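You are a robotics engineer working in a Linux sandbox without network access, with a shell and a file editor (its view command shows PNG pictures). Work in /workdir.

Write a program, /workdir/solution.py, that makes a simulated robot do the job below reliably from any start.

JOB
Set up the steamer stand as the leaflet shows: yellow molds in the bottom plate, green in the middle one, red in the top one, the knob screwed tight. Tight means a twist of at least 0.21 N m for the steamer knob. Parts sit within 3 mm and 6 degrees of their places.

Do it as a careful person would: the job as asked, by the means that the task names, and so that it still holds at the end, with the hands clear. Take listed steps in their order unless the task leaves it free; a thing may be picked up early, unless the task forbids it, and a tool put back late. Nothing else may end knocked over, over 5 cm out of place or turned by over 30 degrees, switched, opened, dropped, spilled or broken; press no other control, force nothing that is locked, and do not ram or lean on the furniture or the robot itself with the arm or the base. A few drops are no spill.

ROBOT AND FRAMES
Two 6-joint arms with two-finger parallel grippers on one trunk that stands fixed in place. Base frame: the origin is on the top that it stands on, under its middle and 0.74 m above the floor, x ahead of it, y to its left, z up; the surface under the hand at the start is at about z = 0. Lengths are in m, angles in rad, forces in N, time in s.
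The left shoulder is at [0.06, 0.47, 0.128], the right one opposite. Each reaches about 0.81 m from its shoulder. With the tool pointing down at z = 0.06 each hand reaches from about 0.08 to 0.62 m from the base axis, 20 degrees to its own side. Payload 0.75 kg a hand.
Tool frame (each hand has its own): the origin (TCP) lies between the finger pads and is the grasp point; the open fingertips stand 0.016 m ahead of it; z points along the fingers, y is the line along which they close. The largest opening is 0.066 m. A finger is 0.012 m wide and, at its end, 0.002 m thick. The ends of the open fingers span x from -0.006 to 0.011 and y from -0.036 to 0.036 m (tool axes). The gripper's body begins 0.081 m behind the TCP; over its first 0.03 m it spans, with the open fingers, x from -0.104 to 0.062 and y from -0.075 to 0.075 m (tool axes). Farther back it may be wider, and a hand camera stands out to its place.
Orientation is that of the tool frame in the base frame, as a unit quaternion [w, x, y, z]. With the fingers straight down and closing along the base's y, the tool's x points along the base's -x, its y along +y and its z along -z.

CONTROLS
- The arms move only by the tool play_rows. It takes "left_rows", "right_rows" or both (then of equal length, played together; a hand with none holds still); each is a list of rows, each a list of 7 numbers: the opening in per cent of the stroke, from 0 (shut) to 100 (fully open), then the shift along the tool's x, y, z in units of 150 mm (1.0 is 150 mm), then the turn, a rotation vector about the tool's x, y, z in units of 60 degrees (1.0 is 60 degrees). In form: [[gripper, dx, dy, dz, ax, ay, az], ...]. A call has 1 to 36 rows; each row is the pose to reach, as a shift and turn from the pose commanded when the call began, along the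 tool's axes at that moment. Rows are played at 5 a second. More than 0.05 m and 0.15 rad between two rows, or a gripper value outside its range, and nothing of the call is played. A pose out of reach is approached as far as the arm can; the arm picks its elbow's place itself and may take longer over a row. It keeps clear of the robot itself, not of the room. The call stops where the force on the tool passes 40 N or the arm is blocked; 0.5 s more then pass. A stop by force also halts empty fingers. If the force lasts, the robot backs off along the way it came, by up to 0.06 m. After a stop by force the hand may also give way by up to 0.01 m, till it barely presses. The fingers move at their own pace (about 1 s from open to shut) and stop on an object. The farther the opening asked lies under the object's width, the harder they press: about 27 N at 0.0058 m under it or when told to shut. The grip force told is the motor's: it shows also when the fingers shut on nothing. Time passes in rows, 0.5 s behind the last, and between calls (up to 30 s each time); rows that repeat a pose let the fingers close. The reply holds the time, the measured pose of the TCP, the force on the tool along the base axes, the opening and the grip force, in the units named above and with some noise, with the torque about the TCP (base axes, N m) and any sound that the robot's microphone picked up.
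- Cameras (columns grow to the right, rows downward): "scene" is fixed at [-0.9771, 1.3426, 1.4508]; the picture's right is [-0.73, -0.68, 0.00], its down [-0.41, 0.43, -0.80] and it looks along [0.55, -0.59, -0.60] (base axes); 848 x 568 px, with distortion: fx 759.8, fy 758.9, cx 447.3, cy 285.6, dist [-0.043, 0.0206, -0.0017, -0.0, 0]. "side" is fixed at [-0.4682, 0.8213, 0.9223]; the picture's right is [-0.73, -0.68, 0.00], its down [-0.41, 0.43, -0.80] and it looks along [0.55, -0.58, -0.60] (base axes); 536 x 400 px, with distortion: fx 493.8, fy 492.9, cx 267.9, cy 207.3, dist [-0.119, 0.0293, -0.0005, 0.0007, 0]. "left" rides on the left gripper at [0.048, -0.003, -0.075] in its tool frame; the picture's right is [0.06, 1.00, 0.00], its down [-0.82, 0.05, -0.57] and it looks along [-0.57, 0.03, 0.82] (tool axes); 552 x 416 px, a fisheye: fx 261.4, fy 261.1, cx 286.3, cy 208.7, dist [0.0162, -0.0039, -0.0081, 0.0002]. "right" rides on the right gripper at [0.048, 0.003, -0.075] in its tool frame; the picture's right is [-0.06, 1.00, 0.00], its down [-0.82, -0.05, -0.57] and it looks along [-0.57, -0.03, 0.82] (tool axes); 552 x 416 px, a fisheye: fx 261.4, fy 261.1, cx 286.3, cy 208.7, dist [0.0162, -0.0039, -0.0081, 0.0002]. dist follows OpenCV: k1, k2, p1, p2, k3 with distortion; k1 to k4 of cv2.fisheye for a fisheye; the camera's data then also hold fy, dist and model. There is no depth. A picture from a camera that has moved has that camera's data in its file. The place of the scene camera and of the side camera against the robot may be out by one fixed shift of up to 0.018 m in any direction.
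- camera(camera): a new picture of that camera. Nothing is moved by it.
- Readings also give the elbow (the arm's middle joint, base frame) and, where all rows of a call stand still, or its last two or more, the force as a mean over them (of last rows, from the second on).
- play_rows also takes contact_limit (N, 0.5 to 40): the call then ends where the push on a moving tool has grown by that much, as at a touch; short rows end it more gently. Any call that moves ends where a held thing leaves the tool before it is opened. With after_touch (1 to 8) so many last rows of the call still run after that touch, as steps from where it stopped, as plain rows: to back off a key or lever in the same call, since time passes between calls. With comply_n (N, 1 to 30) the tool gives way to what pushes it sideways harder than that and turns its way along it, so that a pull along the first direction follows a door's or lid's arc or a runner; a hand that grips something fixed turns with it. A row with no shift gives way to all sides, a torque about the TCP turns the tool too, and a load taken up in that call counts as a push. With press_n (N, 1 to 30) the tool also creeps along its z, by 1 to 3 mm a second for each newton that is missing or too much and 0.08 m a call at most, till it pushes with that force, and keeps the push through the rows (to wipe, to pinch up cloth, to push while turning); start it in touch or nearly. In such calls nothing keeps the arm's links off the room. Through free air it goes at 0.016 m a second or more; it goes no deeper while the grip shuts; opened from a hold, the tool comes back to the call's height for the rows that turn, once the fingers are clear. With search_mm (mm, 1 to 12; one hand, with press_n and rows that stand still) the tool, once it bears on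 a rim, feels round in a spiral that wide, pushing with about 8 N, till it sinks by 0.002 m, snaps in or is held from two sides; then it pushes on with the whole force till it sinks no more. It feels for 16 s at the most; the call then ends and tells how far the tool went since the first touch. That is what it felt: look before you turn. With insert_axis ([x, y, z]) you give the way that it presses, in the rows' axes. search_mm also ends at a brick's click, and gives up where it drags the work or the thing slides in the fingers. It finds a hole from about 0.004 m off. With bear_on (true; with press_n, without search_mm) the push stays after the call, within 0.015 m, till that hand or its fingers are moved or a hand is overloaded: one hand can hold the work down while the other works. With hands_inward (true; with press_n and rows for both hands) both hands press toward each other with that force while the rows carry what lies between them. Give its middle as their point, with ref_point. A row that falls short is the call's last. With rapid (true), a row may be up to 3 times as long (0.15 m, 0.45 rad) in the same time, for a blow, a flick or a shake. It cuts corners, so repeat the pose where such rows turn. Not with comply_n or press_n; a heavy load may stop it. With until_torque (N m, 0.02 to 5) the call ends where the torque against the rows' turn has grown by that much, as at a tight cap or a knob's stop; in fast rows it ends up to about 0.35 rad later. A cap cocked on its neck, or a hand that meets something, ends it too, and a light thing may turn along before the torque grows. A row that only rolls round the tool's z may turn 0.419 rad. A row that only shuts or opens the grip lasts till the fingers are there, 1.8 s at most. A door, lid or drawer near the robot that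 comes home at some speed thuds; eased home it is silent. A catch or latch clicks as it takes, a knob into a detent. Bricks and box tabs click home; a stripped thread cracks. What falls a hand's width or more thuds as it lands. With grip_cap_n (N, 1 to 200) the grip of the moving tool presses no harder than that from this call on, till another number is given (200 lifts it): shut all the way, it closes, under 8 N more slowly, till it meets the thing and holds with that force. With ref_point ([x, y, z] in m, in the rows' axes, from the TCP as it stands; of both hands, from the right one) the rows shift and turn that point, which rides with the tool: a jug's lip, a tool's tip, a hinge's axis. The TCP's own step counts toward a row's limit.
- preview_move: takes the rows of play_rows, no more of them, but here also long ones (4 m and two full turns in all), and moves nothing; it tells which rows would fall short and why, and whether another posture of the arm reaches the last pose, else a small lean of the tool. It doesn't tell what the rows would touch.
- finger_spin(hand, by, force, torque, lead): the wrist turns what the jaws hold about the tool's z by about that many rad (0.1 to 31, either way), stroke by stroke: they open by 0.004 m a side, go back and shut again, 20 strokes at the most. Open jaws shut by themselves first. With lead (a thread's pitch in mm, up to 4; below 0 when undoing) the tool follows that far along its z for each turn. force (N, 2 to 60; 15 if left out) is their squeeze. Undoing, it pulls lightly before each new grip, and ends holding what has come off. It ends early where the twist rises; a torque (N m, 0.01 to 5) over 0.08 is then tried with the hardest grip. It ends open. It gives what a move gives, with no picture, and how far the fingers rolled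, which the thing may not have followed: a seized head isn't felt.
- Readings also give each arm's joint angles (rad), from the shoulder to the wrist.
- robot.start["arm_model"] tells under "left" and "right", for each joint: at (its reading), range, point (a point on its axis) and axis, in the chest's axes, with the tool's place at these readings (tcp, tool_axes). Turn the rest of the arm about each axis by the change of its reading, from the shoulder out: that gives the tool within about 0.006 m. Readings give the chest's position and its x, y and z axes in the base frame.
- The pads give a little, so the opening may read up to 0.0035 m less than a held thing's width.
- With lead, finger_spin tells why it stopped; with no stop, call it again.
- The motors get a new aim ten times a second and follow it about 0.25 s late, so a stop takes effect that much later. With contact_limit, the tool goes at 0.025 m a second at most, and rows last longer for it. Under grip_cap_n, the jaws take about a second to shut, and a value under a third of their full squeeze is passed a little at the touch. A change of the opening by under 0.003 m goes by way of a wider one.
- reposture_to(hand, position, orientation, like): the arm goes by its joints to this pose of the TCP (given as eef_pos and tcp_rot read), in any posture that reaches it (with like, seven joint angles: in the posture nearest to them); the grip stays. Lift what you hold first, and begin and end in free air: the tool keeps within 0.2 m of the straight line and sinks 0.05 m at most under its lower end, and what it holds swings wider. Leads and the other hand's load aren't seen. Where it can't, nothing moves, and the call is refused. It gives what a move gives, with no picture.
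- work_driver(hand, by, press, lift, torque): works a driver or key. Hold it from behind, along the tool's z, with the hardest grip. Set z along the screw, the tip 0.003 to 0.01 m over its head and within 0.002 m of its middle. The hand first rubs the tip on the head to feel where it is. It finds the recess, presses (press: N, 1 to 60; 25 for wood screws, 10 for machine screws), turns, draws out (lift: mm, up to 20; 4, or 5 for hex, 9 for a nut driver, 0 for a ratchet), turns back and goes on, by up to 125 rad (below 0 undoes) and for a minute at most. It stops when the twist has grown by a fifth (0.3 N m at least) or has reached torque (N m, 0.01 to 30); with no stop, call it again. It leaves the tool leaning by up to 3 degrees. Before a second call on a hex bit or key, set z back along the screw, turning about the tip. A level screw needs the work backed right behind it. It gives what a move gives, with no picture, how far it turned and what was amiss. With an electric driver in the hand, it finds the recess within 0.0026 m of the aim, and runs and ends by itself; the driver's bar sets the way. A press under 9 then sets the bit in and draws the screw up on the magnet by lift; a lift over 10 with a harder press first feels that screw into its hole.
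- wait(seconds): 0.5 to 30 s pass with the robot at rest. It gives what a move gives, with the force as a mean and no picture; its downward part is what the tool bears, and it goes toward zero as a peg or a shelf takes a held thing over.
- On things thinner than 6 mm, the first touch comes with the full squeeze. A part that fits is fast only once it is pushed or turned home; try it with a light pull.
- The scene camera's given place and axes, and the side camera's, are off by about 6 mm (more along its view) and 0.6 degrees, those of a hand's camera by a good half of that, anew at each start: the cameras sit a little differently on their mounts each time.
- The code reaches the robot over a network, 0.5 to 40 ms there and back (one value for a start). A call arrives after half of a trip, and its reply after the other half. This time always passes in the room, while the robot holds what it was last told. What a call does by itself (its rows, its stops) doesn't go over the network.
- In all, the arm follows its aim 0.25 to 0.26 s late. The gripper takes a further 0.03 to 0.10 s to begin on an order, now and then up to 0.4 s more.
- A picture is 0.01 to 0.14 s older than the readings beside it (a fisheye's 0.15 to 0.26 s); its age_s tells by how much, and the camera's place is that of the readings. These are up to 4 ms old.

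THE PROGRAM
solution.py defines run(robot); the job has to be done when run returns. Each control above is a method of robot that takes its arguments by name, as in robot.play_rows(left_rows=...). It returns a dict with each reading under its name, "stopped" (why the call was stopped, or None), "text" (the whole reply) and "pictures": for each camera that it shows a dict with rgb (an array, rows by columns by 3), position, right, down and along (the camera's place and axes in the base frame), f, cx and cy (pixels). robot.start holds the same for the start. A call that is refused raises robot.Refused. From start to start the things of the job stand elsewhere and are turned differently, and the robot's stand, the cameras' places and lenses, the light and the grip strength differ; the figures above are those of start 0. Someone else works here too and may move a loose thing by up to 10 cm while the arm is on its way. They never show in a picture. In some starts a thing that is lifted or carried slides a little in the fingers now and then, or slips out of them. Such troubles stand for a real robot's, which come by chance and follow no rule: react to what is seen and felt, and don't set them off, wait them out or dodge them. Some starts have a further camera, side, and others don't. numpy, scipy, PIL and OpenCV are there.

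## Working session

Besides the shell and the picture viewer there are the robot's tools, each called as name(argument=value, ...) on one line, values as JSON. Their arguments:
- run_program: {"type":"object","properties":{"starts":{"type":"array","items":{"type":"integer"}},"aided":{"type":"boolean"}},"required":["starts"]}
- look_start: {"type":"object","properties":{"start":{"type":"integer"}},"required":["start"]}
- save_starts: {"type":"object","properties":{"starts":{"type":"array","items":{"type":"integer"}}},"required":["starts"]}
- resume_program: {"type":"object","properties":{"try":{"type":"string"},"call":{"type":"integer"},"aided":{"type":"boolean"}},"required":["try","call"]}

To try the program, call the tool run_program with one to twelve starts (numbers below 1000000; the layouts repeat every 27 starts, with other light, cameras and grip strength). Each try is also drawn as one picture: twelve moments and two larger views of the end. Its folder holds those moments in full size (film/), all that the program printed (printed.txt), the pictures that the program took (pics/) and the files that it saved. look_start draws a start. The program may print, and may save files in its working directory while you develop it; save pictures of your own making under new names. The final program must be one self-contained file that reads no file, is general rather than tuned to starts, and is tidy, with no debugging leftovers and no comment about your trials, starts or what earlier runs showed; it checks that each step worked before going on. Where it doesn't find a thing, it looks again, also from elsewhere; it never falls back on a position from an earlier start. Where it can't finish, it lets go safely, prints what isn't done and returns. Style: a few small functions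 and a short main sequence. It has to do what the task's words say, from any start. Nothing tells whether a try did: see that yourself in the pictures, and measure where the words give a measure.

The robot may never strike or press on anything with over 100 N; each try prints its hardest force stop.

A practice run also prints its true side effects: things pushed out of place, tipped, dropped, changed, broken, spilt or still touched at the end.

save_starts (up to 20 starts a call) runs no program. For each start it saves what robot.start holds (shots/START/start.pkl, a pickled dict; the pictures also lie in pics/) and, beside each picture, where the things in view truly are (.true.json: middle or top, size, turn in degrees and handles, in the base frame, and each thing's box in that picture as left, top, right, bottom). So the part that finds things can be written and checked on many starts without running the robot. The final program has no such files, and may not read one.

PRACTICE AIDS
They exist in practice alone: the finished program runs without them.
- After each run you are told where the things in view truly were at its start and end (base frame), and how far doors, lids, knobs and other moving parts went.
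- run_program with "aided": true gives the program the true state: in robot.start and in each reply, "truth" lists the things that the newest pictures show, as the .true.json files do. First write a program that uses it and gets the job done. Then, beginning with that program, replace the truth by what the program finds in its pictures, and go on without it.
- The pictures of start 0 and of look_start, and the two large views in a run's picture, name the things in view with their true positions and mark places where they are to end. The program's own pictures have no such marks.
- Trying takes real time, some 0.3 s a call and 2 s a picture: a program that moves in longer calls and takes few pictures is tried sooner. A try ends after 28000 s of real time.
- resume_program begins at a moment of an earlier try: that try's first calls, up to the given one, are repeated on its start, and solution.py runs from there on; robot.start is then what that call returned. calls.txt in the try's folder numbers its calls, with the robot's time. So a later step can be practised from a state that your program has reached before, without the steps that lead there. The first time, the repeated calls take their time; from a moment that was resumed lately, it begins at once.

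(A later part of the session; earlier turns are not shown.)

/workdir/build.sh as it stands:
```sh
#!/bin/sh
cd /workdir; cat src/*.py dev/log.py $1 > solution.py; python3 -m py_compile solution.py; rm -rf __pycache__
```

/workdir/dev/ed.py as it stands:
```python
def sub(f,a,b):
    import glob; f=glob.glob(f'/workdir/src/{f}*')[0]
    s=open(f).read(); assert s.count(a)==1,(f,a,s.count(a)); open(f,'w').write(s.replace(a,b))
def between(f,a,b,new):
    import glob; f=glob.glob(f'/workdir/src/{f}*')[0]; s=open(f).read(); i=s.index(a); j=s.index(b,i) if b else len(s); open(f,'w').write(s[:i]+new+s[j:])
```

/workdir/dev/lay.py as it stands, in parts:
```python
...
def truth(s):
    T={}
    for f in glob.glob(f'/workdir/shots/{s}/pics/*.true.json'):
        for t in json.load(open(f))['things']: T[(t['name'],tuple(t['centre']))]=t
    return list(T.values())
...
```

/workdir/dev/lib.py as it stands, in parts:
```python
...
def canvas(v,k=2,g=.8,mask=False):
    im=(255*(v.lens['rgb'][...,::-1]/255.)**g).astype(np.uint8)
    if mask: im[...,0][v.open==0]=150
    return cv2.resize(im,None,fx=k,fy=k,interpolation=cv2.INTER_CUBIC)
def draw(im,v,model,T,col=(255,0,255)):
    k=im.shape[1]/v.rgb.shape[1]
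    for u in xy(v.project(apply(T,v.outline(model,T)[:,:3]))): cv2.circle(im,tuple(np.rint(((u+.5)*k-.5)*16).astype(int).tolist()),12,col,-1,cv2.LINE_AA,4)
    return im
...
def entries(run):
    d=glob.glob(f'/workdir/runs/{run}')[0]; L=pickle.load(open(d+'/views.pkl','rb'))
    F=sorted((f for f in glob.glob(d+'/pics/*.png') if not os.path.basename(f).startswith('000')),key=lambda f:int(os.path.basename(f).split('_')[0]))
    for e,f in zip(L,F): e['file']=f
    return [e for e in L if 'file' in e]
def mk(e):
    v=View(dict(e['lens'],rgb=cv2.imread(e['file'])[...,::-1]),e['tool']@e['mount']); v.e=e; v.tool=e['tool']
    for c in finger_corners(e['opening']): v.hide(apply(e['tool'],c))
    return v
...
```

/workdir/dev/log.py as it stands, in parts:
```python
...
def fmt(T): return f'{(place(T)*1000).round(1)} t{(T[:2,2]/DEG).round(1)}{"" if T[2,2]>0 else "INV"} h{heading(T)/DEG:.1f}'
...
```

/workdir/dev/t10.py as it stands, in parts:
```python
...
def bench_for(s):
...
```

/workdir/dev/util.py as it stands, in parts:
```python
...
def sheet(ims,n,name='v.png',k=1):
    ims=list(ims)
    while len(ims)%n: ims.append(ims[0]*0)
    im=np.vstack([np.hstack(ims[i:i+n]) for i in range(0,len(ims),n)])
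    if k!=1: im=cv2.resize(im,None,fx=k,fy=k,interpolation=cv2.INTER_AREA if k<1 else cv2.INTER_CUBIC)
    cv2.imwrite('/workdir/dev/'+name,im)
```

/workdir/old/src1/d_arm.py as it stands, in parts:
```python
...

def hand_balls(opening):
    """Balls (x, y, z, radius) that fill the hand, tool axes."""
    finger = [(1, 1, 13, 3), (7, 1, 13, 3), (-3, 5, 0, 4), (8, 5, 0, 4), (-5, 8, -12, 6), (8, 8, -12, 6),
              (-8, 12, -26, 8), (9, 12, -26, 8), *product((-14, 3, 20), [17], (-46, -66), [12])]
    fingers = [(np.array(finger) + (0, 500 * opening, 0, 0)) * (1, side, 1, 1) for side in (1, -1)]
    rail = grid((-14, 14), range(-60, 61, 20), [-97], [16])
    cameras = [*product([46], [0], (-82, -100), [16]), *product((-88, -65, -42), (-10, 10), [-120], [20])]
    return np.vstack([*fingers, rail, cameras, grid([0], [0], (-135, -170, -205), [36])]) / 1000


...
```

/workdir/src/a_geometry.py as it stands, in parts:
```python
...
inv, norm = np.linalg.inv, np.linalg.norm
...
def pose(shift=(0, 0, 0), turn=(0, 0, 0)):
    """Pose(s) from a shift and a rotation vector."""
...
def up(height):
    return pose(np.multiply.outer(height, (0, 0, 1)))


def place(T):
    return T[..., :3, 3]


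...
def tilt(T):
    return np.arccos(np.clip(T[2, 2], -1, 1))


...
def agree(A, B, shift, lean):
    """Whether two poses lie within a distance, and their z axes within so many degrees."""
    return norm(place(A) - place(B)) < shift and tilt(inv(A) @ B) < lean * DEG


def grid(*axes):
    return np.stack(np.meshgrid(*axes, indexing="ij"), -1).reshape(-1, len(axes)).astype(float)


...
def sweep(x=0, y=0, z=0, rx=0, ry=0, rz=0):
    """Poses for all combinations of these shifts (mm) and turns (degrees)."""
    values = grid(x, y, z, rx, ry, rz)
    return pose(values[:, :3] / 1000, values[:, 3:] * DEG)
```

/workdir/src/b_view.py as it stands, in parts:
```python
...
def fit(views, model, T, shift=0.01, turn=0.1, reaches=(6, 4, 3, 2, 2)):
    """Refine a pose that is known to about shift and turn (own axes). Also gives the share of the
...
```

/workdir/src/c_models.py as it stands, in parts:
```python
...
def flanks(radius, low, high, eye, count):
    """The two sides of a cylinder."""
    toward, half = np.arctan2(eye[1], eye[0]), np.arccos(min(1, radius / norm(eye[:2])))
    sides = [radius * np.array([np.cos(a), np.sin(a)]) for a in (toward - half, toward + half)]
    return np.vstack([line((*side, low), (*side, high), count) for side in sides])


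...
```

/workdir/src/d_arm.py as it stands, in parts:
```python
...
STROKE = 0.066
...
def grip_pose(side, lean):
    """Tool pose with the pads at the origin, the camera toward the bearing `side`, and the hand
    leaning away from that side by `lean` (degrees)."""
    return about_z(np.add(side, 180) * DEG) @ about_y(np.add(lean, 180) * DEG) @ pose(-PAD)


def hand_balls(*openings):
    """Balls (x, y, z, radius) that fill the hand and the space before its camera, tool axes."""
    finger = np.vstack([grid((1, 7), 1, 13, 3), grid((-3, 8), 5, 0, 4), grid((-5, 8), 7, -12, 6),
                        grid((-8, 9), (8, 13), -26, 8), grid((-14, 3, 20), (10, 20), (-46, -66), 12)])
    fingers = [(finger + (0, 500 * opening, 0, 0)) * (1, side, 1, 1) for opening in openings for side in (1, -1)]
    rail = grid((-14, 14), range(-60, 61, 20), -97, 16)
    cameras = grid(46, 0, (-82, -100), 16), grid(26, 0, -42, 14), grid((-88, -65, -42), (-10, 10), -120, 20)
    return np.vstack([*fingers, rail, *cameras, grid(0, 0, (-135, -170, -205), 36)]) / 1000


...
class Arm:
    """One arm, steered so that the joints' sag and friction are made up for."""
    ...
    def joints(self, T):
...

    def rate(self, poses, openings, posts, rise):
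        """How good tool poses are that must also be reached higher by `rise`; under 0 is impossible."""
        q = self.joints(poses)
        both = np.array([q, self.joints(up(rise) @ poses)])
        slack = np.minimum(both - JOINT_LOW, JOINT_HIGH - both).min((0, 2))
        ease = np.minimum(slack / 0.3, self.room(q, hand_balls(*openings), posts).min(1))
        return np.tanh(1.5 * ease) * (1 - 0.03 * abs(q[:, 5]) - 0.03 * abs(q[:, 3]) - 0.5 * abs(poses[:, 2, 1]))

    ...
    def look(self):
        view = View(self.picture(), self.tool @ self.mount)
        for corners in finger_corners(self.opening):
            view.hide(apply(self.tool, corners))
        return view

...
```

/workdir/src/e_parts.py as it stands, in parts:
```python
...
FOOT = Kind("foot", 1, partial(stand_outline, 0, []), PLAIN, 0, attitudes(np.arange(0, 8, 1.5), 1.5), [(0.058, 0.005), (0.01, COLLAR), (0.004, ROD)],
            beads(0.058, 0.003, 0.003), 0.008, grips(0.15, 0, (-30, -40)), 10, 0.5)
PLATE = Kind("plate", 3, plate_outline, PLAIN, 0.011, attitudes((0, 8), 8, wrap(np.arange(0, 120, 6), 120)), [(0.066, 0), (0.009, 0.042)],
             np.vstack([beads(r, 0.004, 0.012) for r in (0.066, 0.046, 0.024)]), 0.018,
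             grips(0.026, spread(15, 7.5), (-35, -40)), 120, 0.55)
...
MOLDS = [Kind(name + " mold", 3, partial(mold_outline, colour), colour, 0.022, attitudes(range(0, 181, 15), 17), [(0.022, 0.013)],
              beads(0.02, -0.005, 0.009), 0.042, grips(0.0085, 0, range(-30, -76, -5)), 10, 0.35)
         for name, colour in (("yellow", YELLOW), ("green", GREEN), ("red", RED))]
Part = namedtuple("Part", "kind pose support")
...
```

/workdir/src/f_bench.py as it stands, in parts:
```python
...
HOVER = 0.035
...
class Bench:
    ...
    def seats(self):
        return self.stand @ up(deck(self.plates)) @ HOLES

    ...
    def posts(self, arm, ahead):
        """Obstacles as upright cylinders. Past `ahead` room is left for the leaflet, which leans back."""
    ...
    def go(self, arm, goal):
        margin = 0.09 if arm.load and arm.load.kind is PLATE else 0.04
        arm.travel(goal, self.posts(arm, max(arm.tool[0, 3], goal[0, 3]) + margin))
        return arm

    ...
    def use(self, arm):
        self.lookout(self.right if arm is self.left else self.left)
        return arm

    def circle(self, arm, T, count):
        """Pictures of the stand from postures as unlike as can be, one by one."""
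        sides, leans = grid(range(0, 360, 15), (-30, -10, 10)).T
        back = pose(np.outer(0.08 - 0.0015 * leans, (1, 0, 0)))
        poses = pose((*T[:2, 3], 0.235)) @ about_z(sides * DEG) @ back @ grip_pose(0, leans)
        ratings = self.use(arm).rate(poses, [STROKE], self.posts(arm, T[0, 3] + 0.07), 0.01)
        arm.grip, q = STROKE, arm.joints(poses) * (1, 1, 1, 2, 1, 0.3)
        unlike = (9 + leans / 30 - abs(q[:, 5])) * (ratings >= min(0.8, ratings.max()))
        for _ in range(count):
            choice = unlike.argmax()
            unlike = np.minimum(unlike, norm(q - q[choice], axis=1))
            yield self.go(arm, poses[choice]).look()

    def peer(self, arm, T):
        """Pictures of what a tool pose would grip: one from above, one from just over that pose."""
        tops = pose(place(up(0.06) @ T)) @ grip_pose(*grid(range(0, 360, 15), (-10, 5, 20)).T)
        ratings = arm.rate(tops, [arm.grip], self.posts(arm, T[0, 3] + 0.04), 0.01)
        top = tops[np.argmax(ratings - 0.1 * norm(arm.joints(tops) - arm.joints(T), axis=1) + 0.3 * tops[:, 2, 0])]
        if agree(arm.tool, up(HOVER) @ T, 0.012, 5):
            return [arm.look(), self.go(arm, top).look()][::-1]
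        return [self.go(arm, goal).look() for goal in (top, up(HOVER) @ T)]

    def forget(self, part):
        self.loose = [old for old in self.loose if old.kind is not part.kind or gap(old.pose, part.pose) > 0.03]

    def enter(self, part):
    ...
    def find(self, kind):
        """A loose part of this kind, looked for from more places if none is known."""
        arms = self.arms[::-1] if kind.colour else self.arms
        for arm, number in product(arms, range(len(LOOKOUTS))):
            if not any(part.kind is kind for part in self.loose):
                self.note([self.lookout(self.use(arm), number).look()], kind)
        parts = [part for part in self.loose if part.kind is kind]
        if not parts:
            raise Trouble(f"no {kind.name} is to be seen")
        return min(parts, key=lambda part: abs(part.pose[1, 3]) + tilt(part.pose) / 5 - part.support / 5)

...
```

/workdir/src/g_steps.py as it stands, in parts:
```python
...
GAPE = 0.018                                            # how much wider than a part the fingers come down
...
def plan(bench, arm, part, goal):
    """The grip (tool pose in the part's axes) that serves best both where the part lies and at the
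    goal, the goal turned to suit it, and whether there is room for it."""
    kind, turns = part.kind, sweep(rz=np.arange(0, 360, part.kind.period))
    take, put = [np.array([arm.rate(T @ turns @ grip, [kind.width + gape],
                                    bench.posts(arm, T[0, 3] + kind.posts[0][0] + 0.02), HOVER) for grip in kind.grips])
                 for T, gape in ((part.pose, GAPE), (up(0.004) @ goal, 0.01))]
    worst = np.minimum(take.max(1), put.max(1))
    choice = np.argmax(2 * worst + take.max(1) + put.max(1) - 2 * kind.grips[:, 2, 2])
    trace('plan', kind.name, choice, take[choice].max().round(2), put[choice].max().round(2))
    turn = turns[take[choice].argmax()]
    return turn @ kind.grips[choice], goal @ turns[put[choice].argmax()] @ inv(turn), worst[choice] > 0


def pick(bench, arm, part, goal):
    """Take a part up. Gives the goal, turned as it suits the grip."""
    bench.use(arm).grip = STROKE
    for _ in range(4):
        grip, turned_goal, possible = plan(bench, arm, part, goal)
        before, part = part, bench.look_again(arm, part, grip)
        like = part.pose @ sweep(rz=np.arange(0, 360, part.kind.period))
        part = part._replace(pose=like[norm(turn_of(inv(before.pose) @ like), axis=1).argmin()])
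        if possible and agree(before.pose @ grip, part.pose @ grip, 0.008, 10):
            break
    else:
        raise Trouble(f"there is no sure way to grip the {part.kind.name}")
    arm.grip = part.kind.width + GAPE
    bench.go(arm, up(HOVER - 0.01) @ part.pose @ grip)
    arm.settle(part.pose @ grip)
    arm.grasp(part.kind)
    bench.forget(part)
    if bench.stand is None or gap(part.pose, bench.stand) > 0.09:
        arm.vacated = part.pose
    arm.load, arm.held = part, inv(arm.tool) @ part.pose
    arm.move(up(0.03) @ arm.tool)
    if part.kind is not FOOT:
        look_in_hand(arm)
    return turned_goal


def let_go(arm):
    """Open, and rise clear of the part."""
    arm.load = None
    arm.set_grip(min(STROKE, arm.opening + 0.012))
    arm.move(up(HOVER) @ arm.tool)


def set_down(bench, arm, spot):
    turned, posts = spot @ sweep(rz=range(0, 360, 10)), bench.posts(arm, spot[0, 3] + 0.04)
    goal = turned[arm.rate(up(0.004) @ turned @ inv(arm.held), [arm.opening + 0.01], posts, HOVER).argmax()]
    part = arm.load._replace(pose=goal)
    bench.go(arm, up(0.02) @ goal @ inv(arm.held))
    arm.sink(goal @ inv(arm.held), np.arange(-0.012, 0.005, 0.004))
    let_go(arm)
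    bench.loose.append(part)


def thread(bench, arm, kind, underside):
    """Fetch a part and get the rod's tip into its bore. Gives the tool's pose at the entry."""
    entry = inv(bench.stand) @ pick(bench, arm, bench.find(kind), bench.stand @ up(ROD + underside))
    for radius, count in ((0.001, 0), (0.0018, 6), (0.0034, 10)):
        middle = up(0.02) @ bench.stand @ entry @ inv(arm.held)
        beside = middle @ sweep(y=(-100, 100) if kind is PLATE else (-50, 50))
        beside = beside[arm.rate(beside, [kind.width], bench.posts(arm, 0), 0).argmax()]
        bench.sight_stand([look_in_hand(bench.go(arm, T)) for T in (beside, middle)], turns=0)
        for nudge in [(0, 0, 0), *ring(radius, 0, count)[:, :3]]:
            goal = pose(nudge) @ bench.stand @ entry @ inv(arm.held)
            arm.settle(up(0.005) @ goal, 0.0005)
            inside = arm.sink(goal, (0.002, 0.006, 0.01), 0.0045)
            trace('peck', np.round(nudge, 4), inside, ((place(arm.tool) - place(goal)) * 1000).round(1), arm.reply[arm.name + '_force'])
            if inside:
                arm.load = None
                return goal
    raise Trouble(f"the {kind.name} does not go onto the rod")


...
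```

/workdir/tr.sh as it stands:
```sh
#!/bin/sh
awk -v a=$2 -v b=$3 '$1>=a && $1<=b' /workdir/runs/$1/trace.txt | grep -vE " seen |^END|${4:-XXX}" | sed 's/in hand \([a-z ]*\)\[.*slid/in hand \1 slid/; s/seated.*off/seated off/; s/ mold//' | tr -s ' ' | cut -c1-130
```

```bash
cd /workdir/dev && python3 - <<'E'
from ed import *
sub('d_',"def hand_balls(*openings):","def hand_balls(opening):")
sub('d_'," for opening in openings for side"," for side")
sub('d_',"def rate(self, poses, openings,","def rate(self, poses, opening,")
sub('d_',"hand_balls(*openings)","hand_balls(opening)")
sub('f_',"[STROKE]","STROKE"); sub('f_',"[arm.grip]","arm.grip")
sub('g_',"[kind.width + gape]","kind.width + gape"); sub('g_',"[arm.opening + 0.01]","arm.opening + 0.01"); sub('g_',"[kind.width]","kind.width")
E
cd ..; ./build.sh; cd dev; cat t10.py | head -30; cat > t21.py <<'E'
from t10 import *
import sys
for s in range(27):
    b=bench_for(s); S=(.235,.035)
    b.stand=pose((*S,0),(0,0,np.arctan2(-.47-S[1],.06-S[0]))); b.plates=2
    out=[]
    for p in b.loose:
        a=b.left if p.kind is PLATE else b.right; k=p.kind
        turns=sweep(rz=np.arange(0,360,k.period))
        r=max(a.rate(p.pose@turns@g,k.width+GAPE,b.posts(a,p.pose[0,3]+k.posts[0][0]+.02),HOVER).max() for g in k.grips)
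        if r<.55: out.append((k.name[-5:],fmt(p.pose),round(r,2)))
    print(s,out)
E
python3 t21.py
```

```text
from lib import *
import lib
from lay import truth
class Rb: pass
def bench_for(s):
    r=Rb(); r.start=pickle.load(open(f'../shots/{s}/start.pkl','rb')); b=Bench(r); T=truth(s)
    for a in b.arms: a.angles=a.joints(pose((.21,.32*np.sign(a.shoulder[1]),.235))@grip_pose(180,0))
    M=np.mean([t['centre'] for t in T if 'batter' in t['name']],0)
    for t in T:
        c=np.array(t['centre'])
        if 'batter' in t['name']: b.loose.append(Part(MOLDS[0],pose(c,(0,np.sign(c[0]-M[0])*t['tilt']*DEG,0)),1))
        if t['name']=='steamer plate': b.loose.append(Part(PLATE,pose((*c[:2],.013),(0,0,t['yaw']*DEG)),1))
        if t['name']=='steamer knob': b.loose.append(Part(CAP,pose((*c[:2],.038),(0,0,t['yaw']*DEG)),1))
    return b
if __name__=='__main__':
  lib.trace=lambda *a:print(a[2:],end=' ') if 0 else O.append(a[2:])
  for s,S in ((5,(.24,.05)),(9,(.21,.03)),(10,(.25,.04)),(14,(.237,.032)),(11,(.19,.06)),(7,(.19,.015))):
    b=bench_for(s); b.stand=pose((*S,0),(0,0,np.arctan2(-.47-S[1],.06-S[0]))); b.fitted=[Part(FOOT,np.eye(4),1),Part(PLATE,up(deck(1)),1)]
    t0=time.time(); n=0
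    for p in b.loose:
        O=[]
        if p.kind is MOLDS[0]:
            n+=1
            if tilt(p.pose)<.1 and n not in(2,5): continue
        for g in ([b.stand@up(deck(1))@h for h in HOLES] if p.kind is MOLDS[0] else [b.stand@up(.19)]):
            try: plan(b,b.left if p.kind is PLATE else b.right,p,g)
            except Trouble: pass
        print(s,p.kind.name[-5:],place(p.pose)[:2],round(tilt(p.pose)/DEG),[(int(-70+5*o[0] if p.kind is MOLDS[0] else o[0]),float(o[1]),float(o[2])) for o in O])
0 []
1 []
2 []
3 []
4 []
5 []
6 []
7 []
8 []
9 []
10 []
11 []
12 []
13 []
14 []
15 []
16 []
17 []
18 []
19 []
20 []
21 []
22 []
23 []
24 []
25 []
26 []
```

```bash
cd /workdir/dev; cat > t22.py <<'E'
from t10 import *
import sys
k=MOLDS[0]; turns=sweep(rz=np.arange(0,360,k.period))
print('put')
for S in [(.235,.035),(.27,.05),(.225,.07),(.24,.03),(.218,.04),(.29,.06),(.23,.08)]:
    b=bench_for(15); b.stand=pose((*S,0),(0,0,np.arctan2(-.47-S[1],.06-S[0])))
    for pl in (1,3):
      b.plates=pl; o=[]
      for hole in (2,1,0):
        b.filled=[2,1,0][:2-hole]; T=up(.004)@b.seats()[hole]; a=b.right
        o.append(np.array([a.rate(T@turns@g,k.width+.01,b.posts(a,T[0,3]+.042),HOVER).max() for g in k.grips]).clip(0).round(1))
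      print(S,pl,*[' '.join(str(int(10*x)) for x in r) for r in o],sep=' | ')
print('take')
for s in range(27):
    b=bench_for(s); S=(.235,.035)
    b.stand=pose((*S,0),(0,0,np.arctan2(-.47-S[1],.06-S[0]))); b.plates=2
    for p in b.loose:
        if p.kind is k:
            a=b.right
            r=np.array([a.rate(p.pose@turns@g,k.width+GAPE,b.posts(a,p.pose[0,3]+k.posts[0][0]+.02),HOVER).max() for g in k.grips])
            if (r>.3).sum()<6: print(s,' '.join(str(int(10*x)) for x in r.clip(0)),fmt(p.pose))
E
python3 t22.py
```

```text
put
(0.235, 0.035) | 1 | 8 9 7 1 1 0 0 0 0 0 | 8 9 9 9 9 9 9 8 7 3 | 8 9 9 9 9 9 9 8 8 3
(0.235, 0.035) | 3 | 9 9 7 0 1 0 0 0 0 0 | 9 9 9 9 9 9 9 9 8 8 | 10 9 9 9 9 9 9 9 8 8
(0.27, 0.05) | 1 | 8 9 9 9 8 7 3 0 0 0 | 8 9 9 9 9 9 9 8 4 0 | 8 9 9 9 9 9 9 9 8 3
(0.27, 0.05) | 3 | 9 9 9 9 8 7 3 3 0 0 | 9 9 9 9 9 9 9 9 8 6 | 10 10 9 9 9 9 9 9 9 8
(0.225, 0.07) | 1 | 8 7 5 0 0 0 0 0 0 0 | 8 9 9 9 9 9 9 8 7 3 | 9 9 9 9 9 9 9 9 8 3
(0.225, 0.07) | 3 | 8 7 5 0 0 0 0 0 0 0 | 8 9 9 9 9 9 9 9 8 8 | 10 10 9 9 9 9 9 9 9 8
(0.24, 0.03) | 1 | 8 9 8 4 1 0 0 0 0 0 | 8 9 9 9 9 9 9 8 7 3 | 8 9 9 9 9 9 9 8 7 3
(0.24, 0.03) | 3 | 9 9 8 2 1 0 0 0 0 0 | 9 9 9 9 9 9 9 9 8 8 | 10 9 9 9 9 9 9 9 8 8
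(0.218, 0.04) | 1 | 8 6 0 0 0 0 0 0 0 0 | 8 9 9 9 9 9 9 8 8 3 | 8 9 9 9 9 9 9 8 8 3
(0.218, 0.04) | 3 | 9 6 0 0 0 0 0 0 0 0 | 9 9 9 9 9 9 9 9 8 8 | 10 9 9 9 9 9 9 9 8 8
(0.29, 0.06) | 1 | 8 9 9 9 9 9 8 5 0 0 | 8 9 9 9 9 9 8 7 3 0 | 9 9 9 9 9 9 9 9 8 3
(0.29, 0.06) | 3 | 5 7 9 9 9 9 8 7 4 0 | 5 7 9 9 9 9 9 8 7 5 | 10 10 9 9 9 9 9 9 9 8
(0.23, 0.08) | 1 | 8 8 7 1 0 0 0 0 0 0 | 8 9 9 9 9 9 8 8 7 3 | 9 9 9 9 9 9 9 9 8 3
(0.23, 0.08) | 3 | 5 8 7 1 0 0 0 0 0 0 | 5 8 9 9 9 9 9 8 8 8 | 10 10 9 9 9 9 9 9 9 8
take
0 9 9 8 8 6 0 0 0 0 0 [ 302. -241.   24.] t[ 0. -0.] h0.0
0 9 9 9 8 6 0 0 0 0 0 [ 315. -107.   24.] t[0. 0.] h-0.0
0 9 9 9 8 6 0 0 0 0 0 [ 309. -174.   24.] t[ 0. -0.] h0.0
1 9 9 8 8 6 0 0 0 0 0 [ 264. -207.   24.] t[ 0. -0.] h0.0
1 9 9 9 8 6 2 0 0 0 0 [290. -75.  24.] t[0. 0.] h-0.0
1 9 9 9 8 6 0 0 0 0 0 [ 277. -141.   24.] t[ 0. -0.] h0.0
2 9 9 8 8 6 0 0 0 0 0 [ 343. -297.   24.] t[0. 0.] h-0.0
2 9 9 9 8 6 0 0 0 0 0 [ 410. -226.   24.] t[0. 0.] h-0.0
3 9 9 8 8 6 0 0 0 0 0 [ 327. -291.   24.] t[0. 0.] h-0.0
3 9 9 8 8 6 0 0 0 0 0 [ 392. -220.   24.] t[0. 0.] h-0.0
3 9 9 8 8 6 0 0 0 0 0 [ 322. -225.   24.] t[ 0. -0.] h0.0
4 9 9 8 8 6 0 0 0 0 0 [ 253. -285.   24.] t[ 0. -0.] h0.0
5 9 9 9 8 6 0 0 0 0 0 [248. -98.  24.] t[ 0. -0.] h0.0
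5 9 9 9 8 6 1 0 0 0 0 [ 318. -165.   24.] t[ 0. -0.] h0.0
6 9 9 8 8 6 0 0 0 0 0 [ 290. -244.   24.] t[0. 0.] h-0.0
6 9 9 9 8 6 0 0 0 0 0 [ 360. -177.   24.] t[0. 0.] h-0.0
7 9 9 9 8 6 0 0 0 0 0 [ 410. -277.   24.] t[0. 0.] h-0.0
8 9 8 8 7 5 0 0 0 0 0 [ 329. -323.   24.] t[0. 0.] h-0.0
8 9 9 9 8 6 0 0 0 0 0 [ 397. -242.   24.] t[0. 0.] h-0.0
8 9 9 8 8 6 0 0 0 0 0 [ 328. -254.   24.] t[0. 0.] h-0.0
9 9 9 8 8 6 0 0 0 0 0 [ 316. -289.   24.] t[ 0. -0.] h0.0
10 9 9 8 8 6 0 0 0 0 0 [ 326. -282.   24.] t[ 0. -0.] h0.0
10 9 9 9 8 6 0 0 0 0 0 [ 333. -215.   24.] t[ 0. -0.] h0.0
11 9 9 8 8 6 0 0 0 0 0 [ 322. -244.   24.] t[ 0. -0.] h0.0
12 9 9 8 8 6 0 0 0 0 0 [ 337. -356.   24.] t[0. 0.] h-0.0
12 9 9 9 8 6 2 0 0 0 0 [ 399. -281.   24.] t[0. 0.] h-0.0
13 9 9 8 8 6 0 0 0 0 0 [ 329. -289.   24.] t[0. 0.] h-0.0
13 9 9 8 8 6 0 0 0 0 0 [ 395. -218.   24.] t[0. 0.] h-0.0
13 9 9 8 8 6 0 0 0 0 0 [ 325. -222.   24.] t[ 0. -0.] h0.0
14 9 9 8 8 6 0 0 0 0 0 [ 274. -255.   24.] t[ 0. -0.] h0.0
14 9 9 9 8 6 1 0 0 0 0 [ 356. -203.   24.] t[0. 0.] h-0.0
15 9 9 8 8 6 1 0 0 0 0 [ 339. -279.   24.] t[0. 0.] h-0.0
15 0 0 0 0 0 0 0 7 9 8 [ 468. -207.   18.] t[49.1  0. ] h-0.0
16 9 9 8 8 6 0 0 0 0 0 [ 316. -304.   24.] t[ 0. -0.] h0.0
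16 9 9 9 8 6 0 0 0 0 0 [ 329. -238.   24.] t[ 0. -0.] h0.0
17 9 9 8 8 6 0 0 0 0 0 [ 340. -294.   24.] t[0. 0.] h-0.0
18 9 9 8 8 6 0 0 0 0 0 [ 246. -260.   24.] t[ 0. -0.] h0.0
19 9 9 9 8 6 0 0 0 0 0 [ 337. -257.   24.] t[0. 0.] h-0.0
19 9 9 9 8 6 0 0 0 0 0 [ 408. -192.   24.] t[0. 0.] h-0.0
20 9 9 8 8 6 0 0 0 0 0 [ 298. -291.   24.] t[ 0. -0.] h0.0
20 9 9 9 8 6 0 0 0 0 0 [ 374. -231.   24.] t[0. 0.] h-0.0
20 9 9 9 8 6 0 0 0 0 0 [ 304. -225.   24.] t[ 0. -0.] h0.0
21 9 9 8 8 6 0 0 0 0 0 [ 301. -262.   24.] t[ 0. -0.] h0.0
21 9 9 9 8 6 0 0 0 0 0 [ 382. -210.   24.] t[0. 0.] h-0.0
21 9 9 9 8 6 2 0 0 0 0 [ 326. -131.   24.] t[0. 0.] h-0.0
21 9 9 9 8 6 0 0 0 0 0 [ 313. -196.   24.] t[ 0. -0.] h0.0
22 9 9 8 8 6 0 0 0 0 0 [ 330. -272.   24.] t[0. 0.] h-0.0
22 9 9 9 8 6 0 0 0 0 0 [ 401. -207.   24.] t[0. 0.] h-0.0
23 9 9 8 8 6 0 0 0 0 0 [ 337. -321.   24.] t[ 0. -0.] h0.0
23 9 9 9 8 6 0 0 0 0 0 [ 409. -256.   24.] t[0. 0.] h-0.0
23 9 9 9 8 6 0 0 0 0 0 [ 339. -254.   24.] t[0. 0.] h-0.0
24 9 9 8 8 6 0 0 0 0 0 [ 332. -299.   24.] t[ 0. -0.] h0.0
24 9 9 8 8 6 0 0 0 0 0 [ 409. -240.   24.] t[0. 0.] h-0.0
25 9 9 8 8 6 0 0 0 0 0 [ 340. -281.   24.] t[0. 0.] h-0.0
25 9 9 8 8 6 0 0 0 0 0 [ 408. -212.   24.] t[0. 0.] h-0.0
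26 9 9 9 8 6 0 0 0 0 0 [ 413. -289.   24.] t[0. 0.] h-0.0
26 9 9 8 7 5 1 0 0 0 0 [ 411. -356.   24.] t[0. 0.] h-0.0
```

```bash
cd /workdir/dev && python3 - <<'E'
from ed import *
between('f_',"    def peer(","    def forget(",'''    def peer(self, arm, T):
        """Pictures of what a tool pose would grip: one from above and, if there is room, one from just over it."""
        tops = pose(place(up(0.06) @ T)) @ grip_pose(*grid(range(0, 360, 15), (-10, 5, 20)).T)
        hover, posts = up(HOVER) @ T, self.posts(arm, T[0, 3] + 0.04)
        detours = norm(arm.joints(tops) - arm.joints(T), axis=1)
        top = tops[np.argmax(arm.rate(tops, arm.grip, posts, 0.01) - 0.1 * detours + 0.3 * tops[:, 2, 0])]
        if agree(arm.tool, hover, 0.012, 5):
            return [arm.look(), self.go(arm, top).look()][::-1]
        goals = (top, hover) if arm.rate(hover[None], arm.grip, posts, 0)[0] > 0 else [top]
        return [self.go(arm, goal).look() for goal in goals]

''')
sub('f_',"tilt(part.pose) / 5","tilt(part.pose) / 2")
E
cd ..; ./build.sh; cd dev; cat > t23.py <<'E'
from t10 import *
# foot plans and peers over all layouts
def follow(self,q): self.q=q; self.angles=q[-1]
Arm.follow=follow; Arm.look=lambda self:None
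for s in (8,9,10,12,13,16,17,19,22,23,0,15):
    b=bench_for(s); F=[t for t in truth(s) if t['name']=='steamer foot'][0]['centre']
    foot=Part(FOOT,pose((*F[:2],0)),1); b.loose.append(foot)
    g,goal,ok=plan(b,b.left,foot,pose((.26,.04,0)))
    n=len(b.peer(b.left,foot.pose@g)); o=[]
    for p in b.loose[:-1]:
        a=b.use(b.left if p.kind is PLATE else b.right); a.grip=STROKE
        if p.pose[0,3]>.42 or p.kind is not MOLDS[0]:
            gg,_,k=plan(b,a,p,pose((.26,.04,.2))); o.append(len(b.peer(a,p.pose@gg)))
    print(s,F[:2],ok,n,o)
E
python3 t23.py
```

```text
8 [0.391, 0.038] True 2 [2, 2, 2, 2]
9 [0.319, -0.005] True 2 [2, 2, 2, 2, 2, 2]
10 [0.349, -0.003] True 2 [2, 2, 2, 2, 2, 2]
12 [0.407, -0.057] True 2 [2, 2, 2, 2, 2]
13 [0.388, 0.033] True 2 [2, 2, 2, 2]
16 [0.358, -0.009] True 2 [2, 2, 2, 2, 2]
17 [0.319, 0.012] True 2 [2, 2, 2, 2, 2]
19 [0.381, 0.074] True 2 [2, 2, 2, 2]
22 [0.344, 0.046] True 2 [2, 2, 2, 2]
23 [0.357, -0.031] True 2 [2, 2, 2, 2]
0 [0.223, 0.068] True 2 [2, 2, 2, 2]
15 [0.158, 0.048] True 2 [2, 2, 2, 2, 2]
```

```bash
cd /workdir; ./tr.sh 020_start12 0 40 | head -50; cat dev/show.py
```

```text
21 offsets [ 0.5 0.3 -0.1 -0. 0.6 2.5 0.3 0. -0. 1.4 -2. -2.5] [ 0.4081 -0.0534] [7, 7] [0.4 1.03 1.91]
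25 foot to [273.1 51.6 0. ] t[0. 0.] h-0.0
25 plan foot 0 -0.54 0.98
27 again foot [410.2 -56.6 -1.2] t[-0.2 0.6] h-0.3 0.37
27 plan foot 0 -0.54 0.98
29 again foot [409.8 -54.1 -1.6] t[-0. -0.2] h0.0 0.3
29 plan foot 0 -0.54 0.98
31 again foot [408.9 -53.6 2.1] t[0.2 0. ] h-0.3 0.34
31 plan foot 0 -0.53 0.98
33 again foot [409.9 -56. -1.3] t[-0.2 0.5] h-0.0 0.34
33 TROUBLE there is no sure way to grip the foot
from lib import *
import sys
K={k.name:k for k in (FOOT,PLATE,CAP,*MOLDS)}
def tiles(run,idx,what=None,w=330,raw=True,k=2):
    E=entries(run); ims=[]
    for i in idx:
        v=mk(E[i]); im=canvas(v,k); a=im.copy(); P=None
        for tag,name,T in E[i]['marks']:
            if name is None or (what and tag not in what): continue
            draw(im,v,K[name].model if name in K else partial(stand_outline,name,[]),T); P=place(T) if name in K else place(T@up(deck(name))) if P is None else P
        if w==0: ims+=[label(im,f'{i}',k=.8,p=(2,25))]; continue
        if raw: ims.append(label(cut(a,v,P,w),f'{run} {i}'))
        ims.append(label(cut(im,v,P,w),f'{i}'))
    return ims
if __name__=='__main__':
    sheet(tiles(sys.argv[1],map(int,sys.argv[2:]),w=0,k=1.25),2)
```

```bash
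cd /workdir/dev; python3 - <<'E'
from show import *
E=entries('020_start12')
T=[m[2] for m in E[27]['marks']][0]
ims=[]
for i in (26,27):
    v=mk(E[i]); im=canvas(v,1.25); draw(im,v,FOOT.model,T); ims.append(im); print(fit([v],FOOT.model,T,.0003,1e-4,(3,2))[1],fit([v],FOOT.model,T,.004,.005)[1],fmt(fit([v],FOOT.model,T,.004,.005)[0]))
sheet(ims,2)
E
```

```text
0.7314814814814815 0.7268518518518519 [410.3 -56.6  -1.3] t[-0.2  0.6] h-0.3
0.0 0.0 [410.2 -56.6  -1.2] t[-0.2  0.6] h-0.3
```

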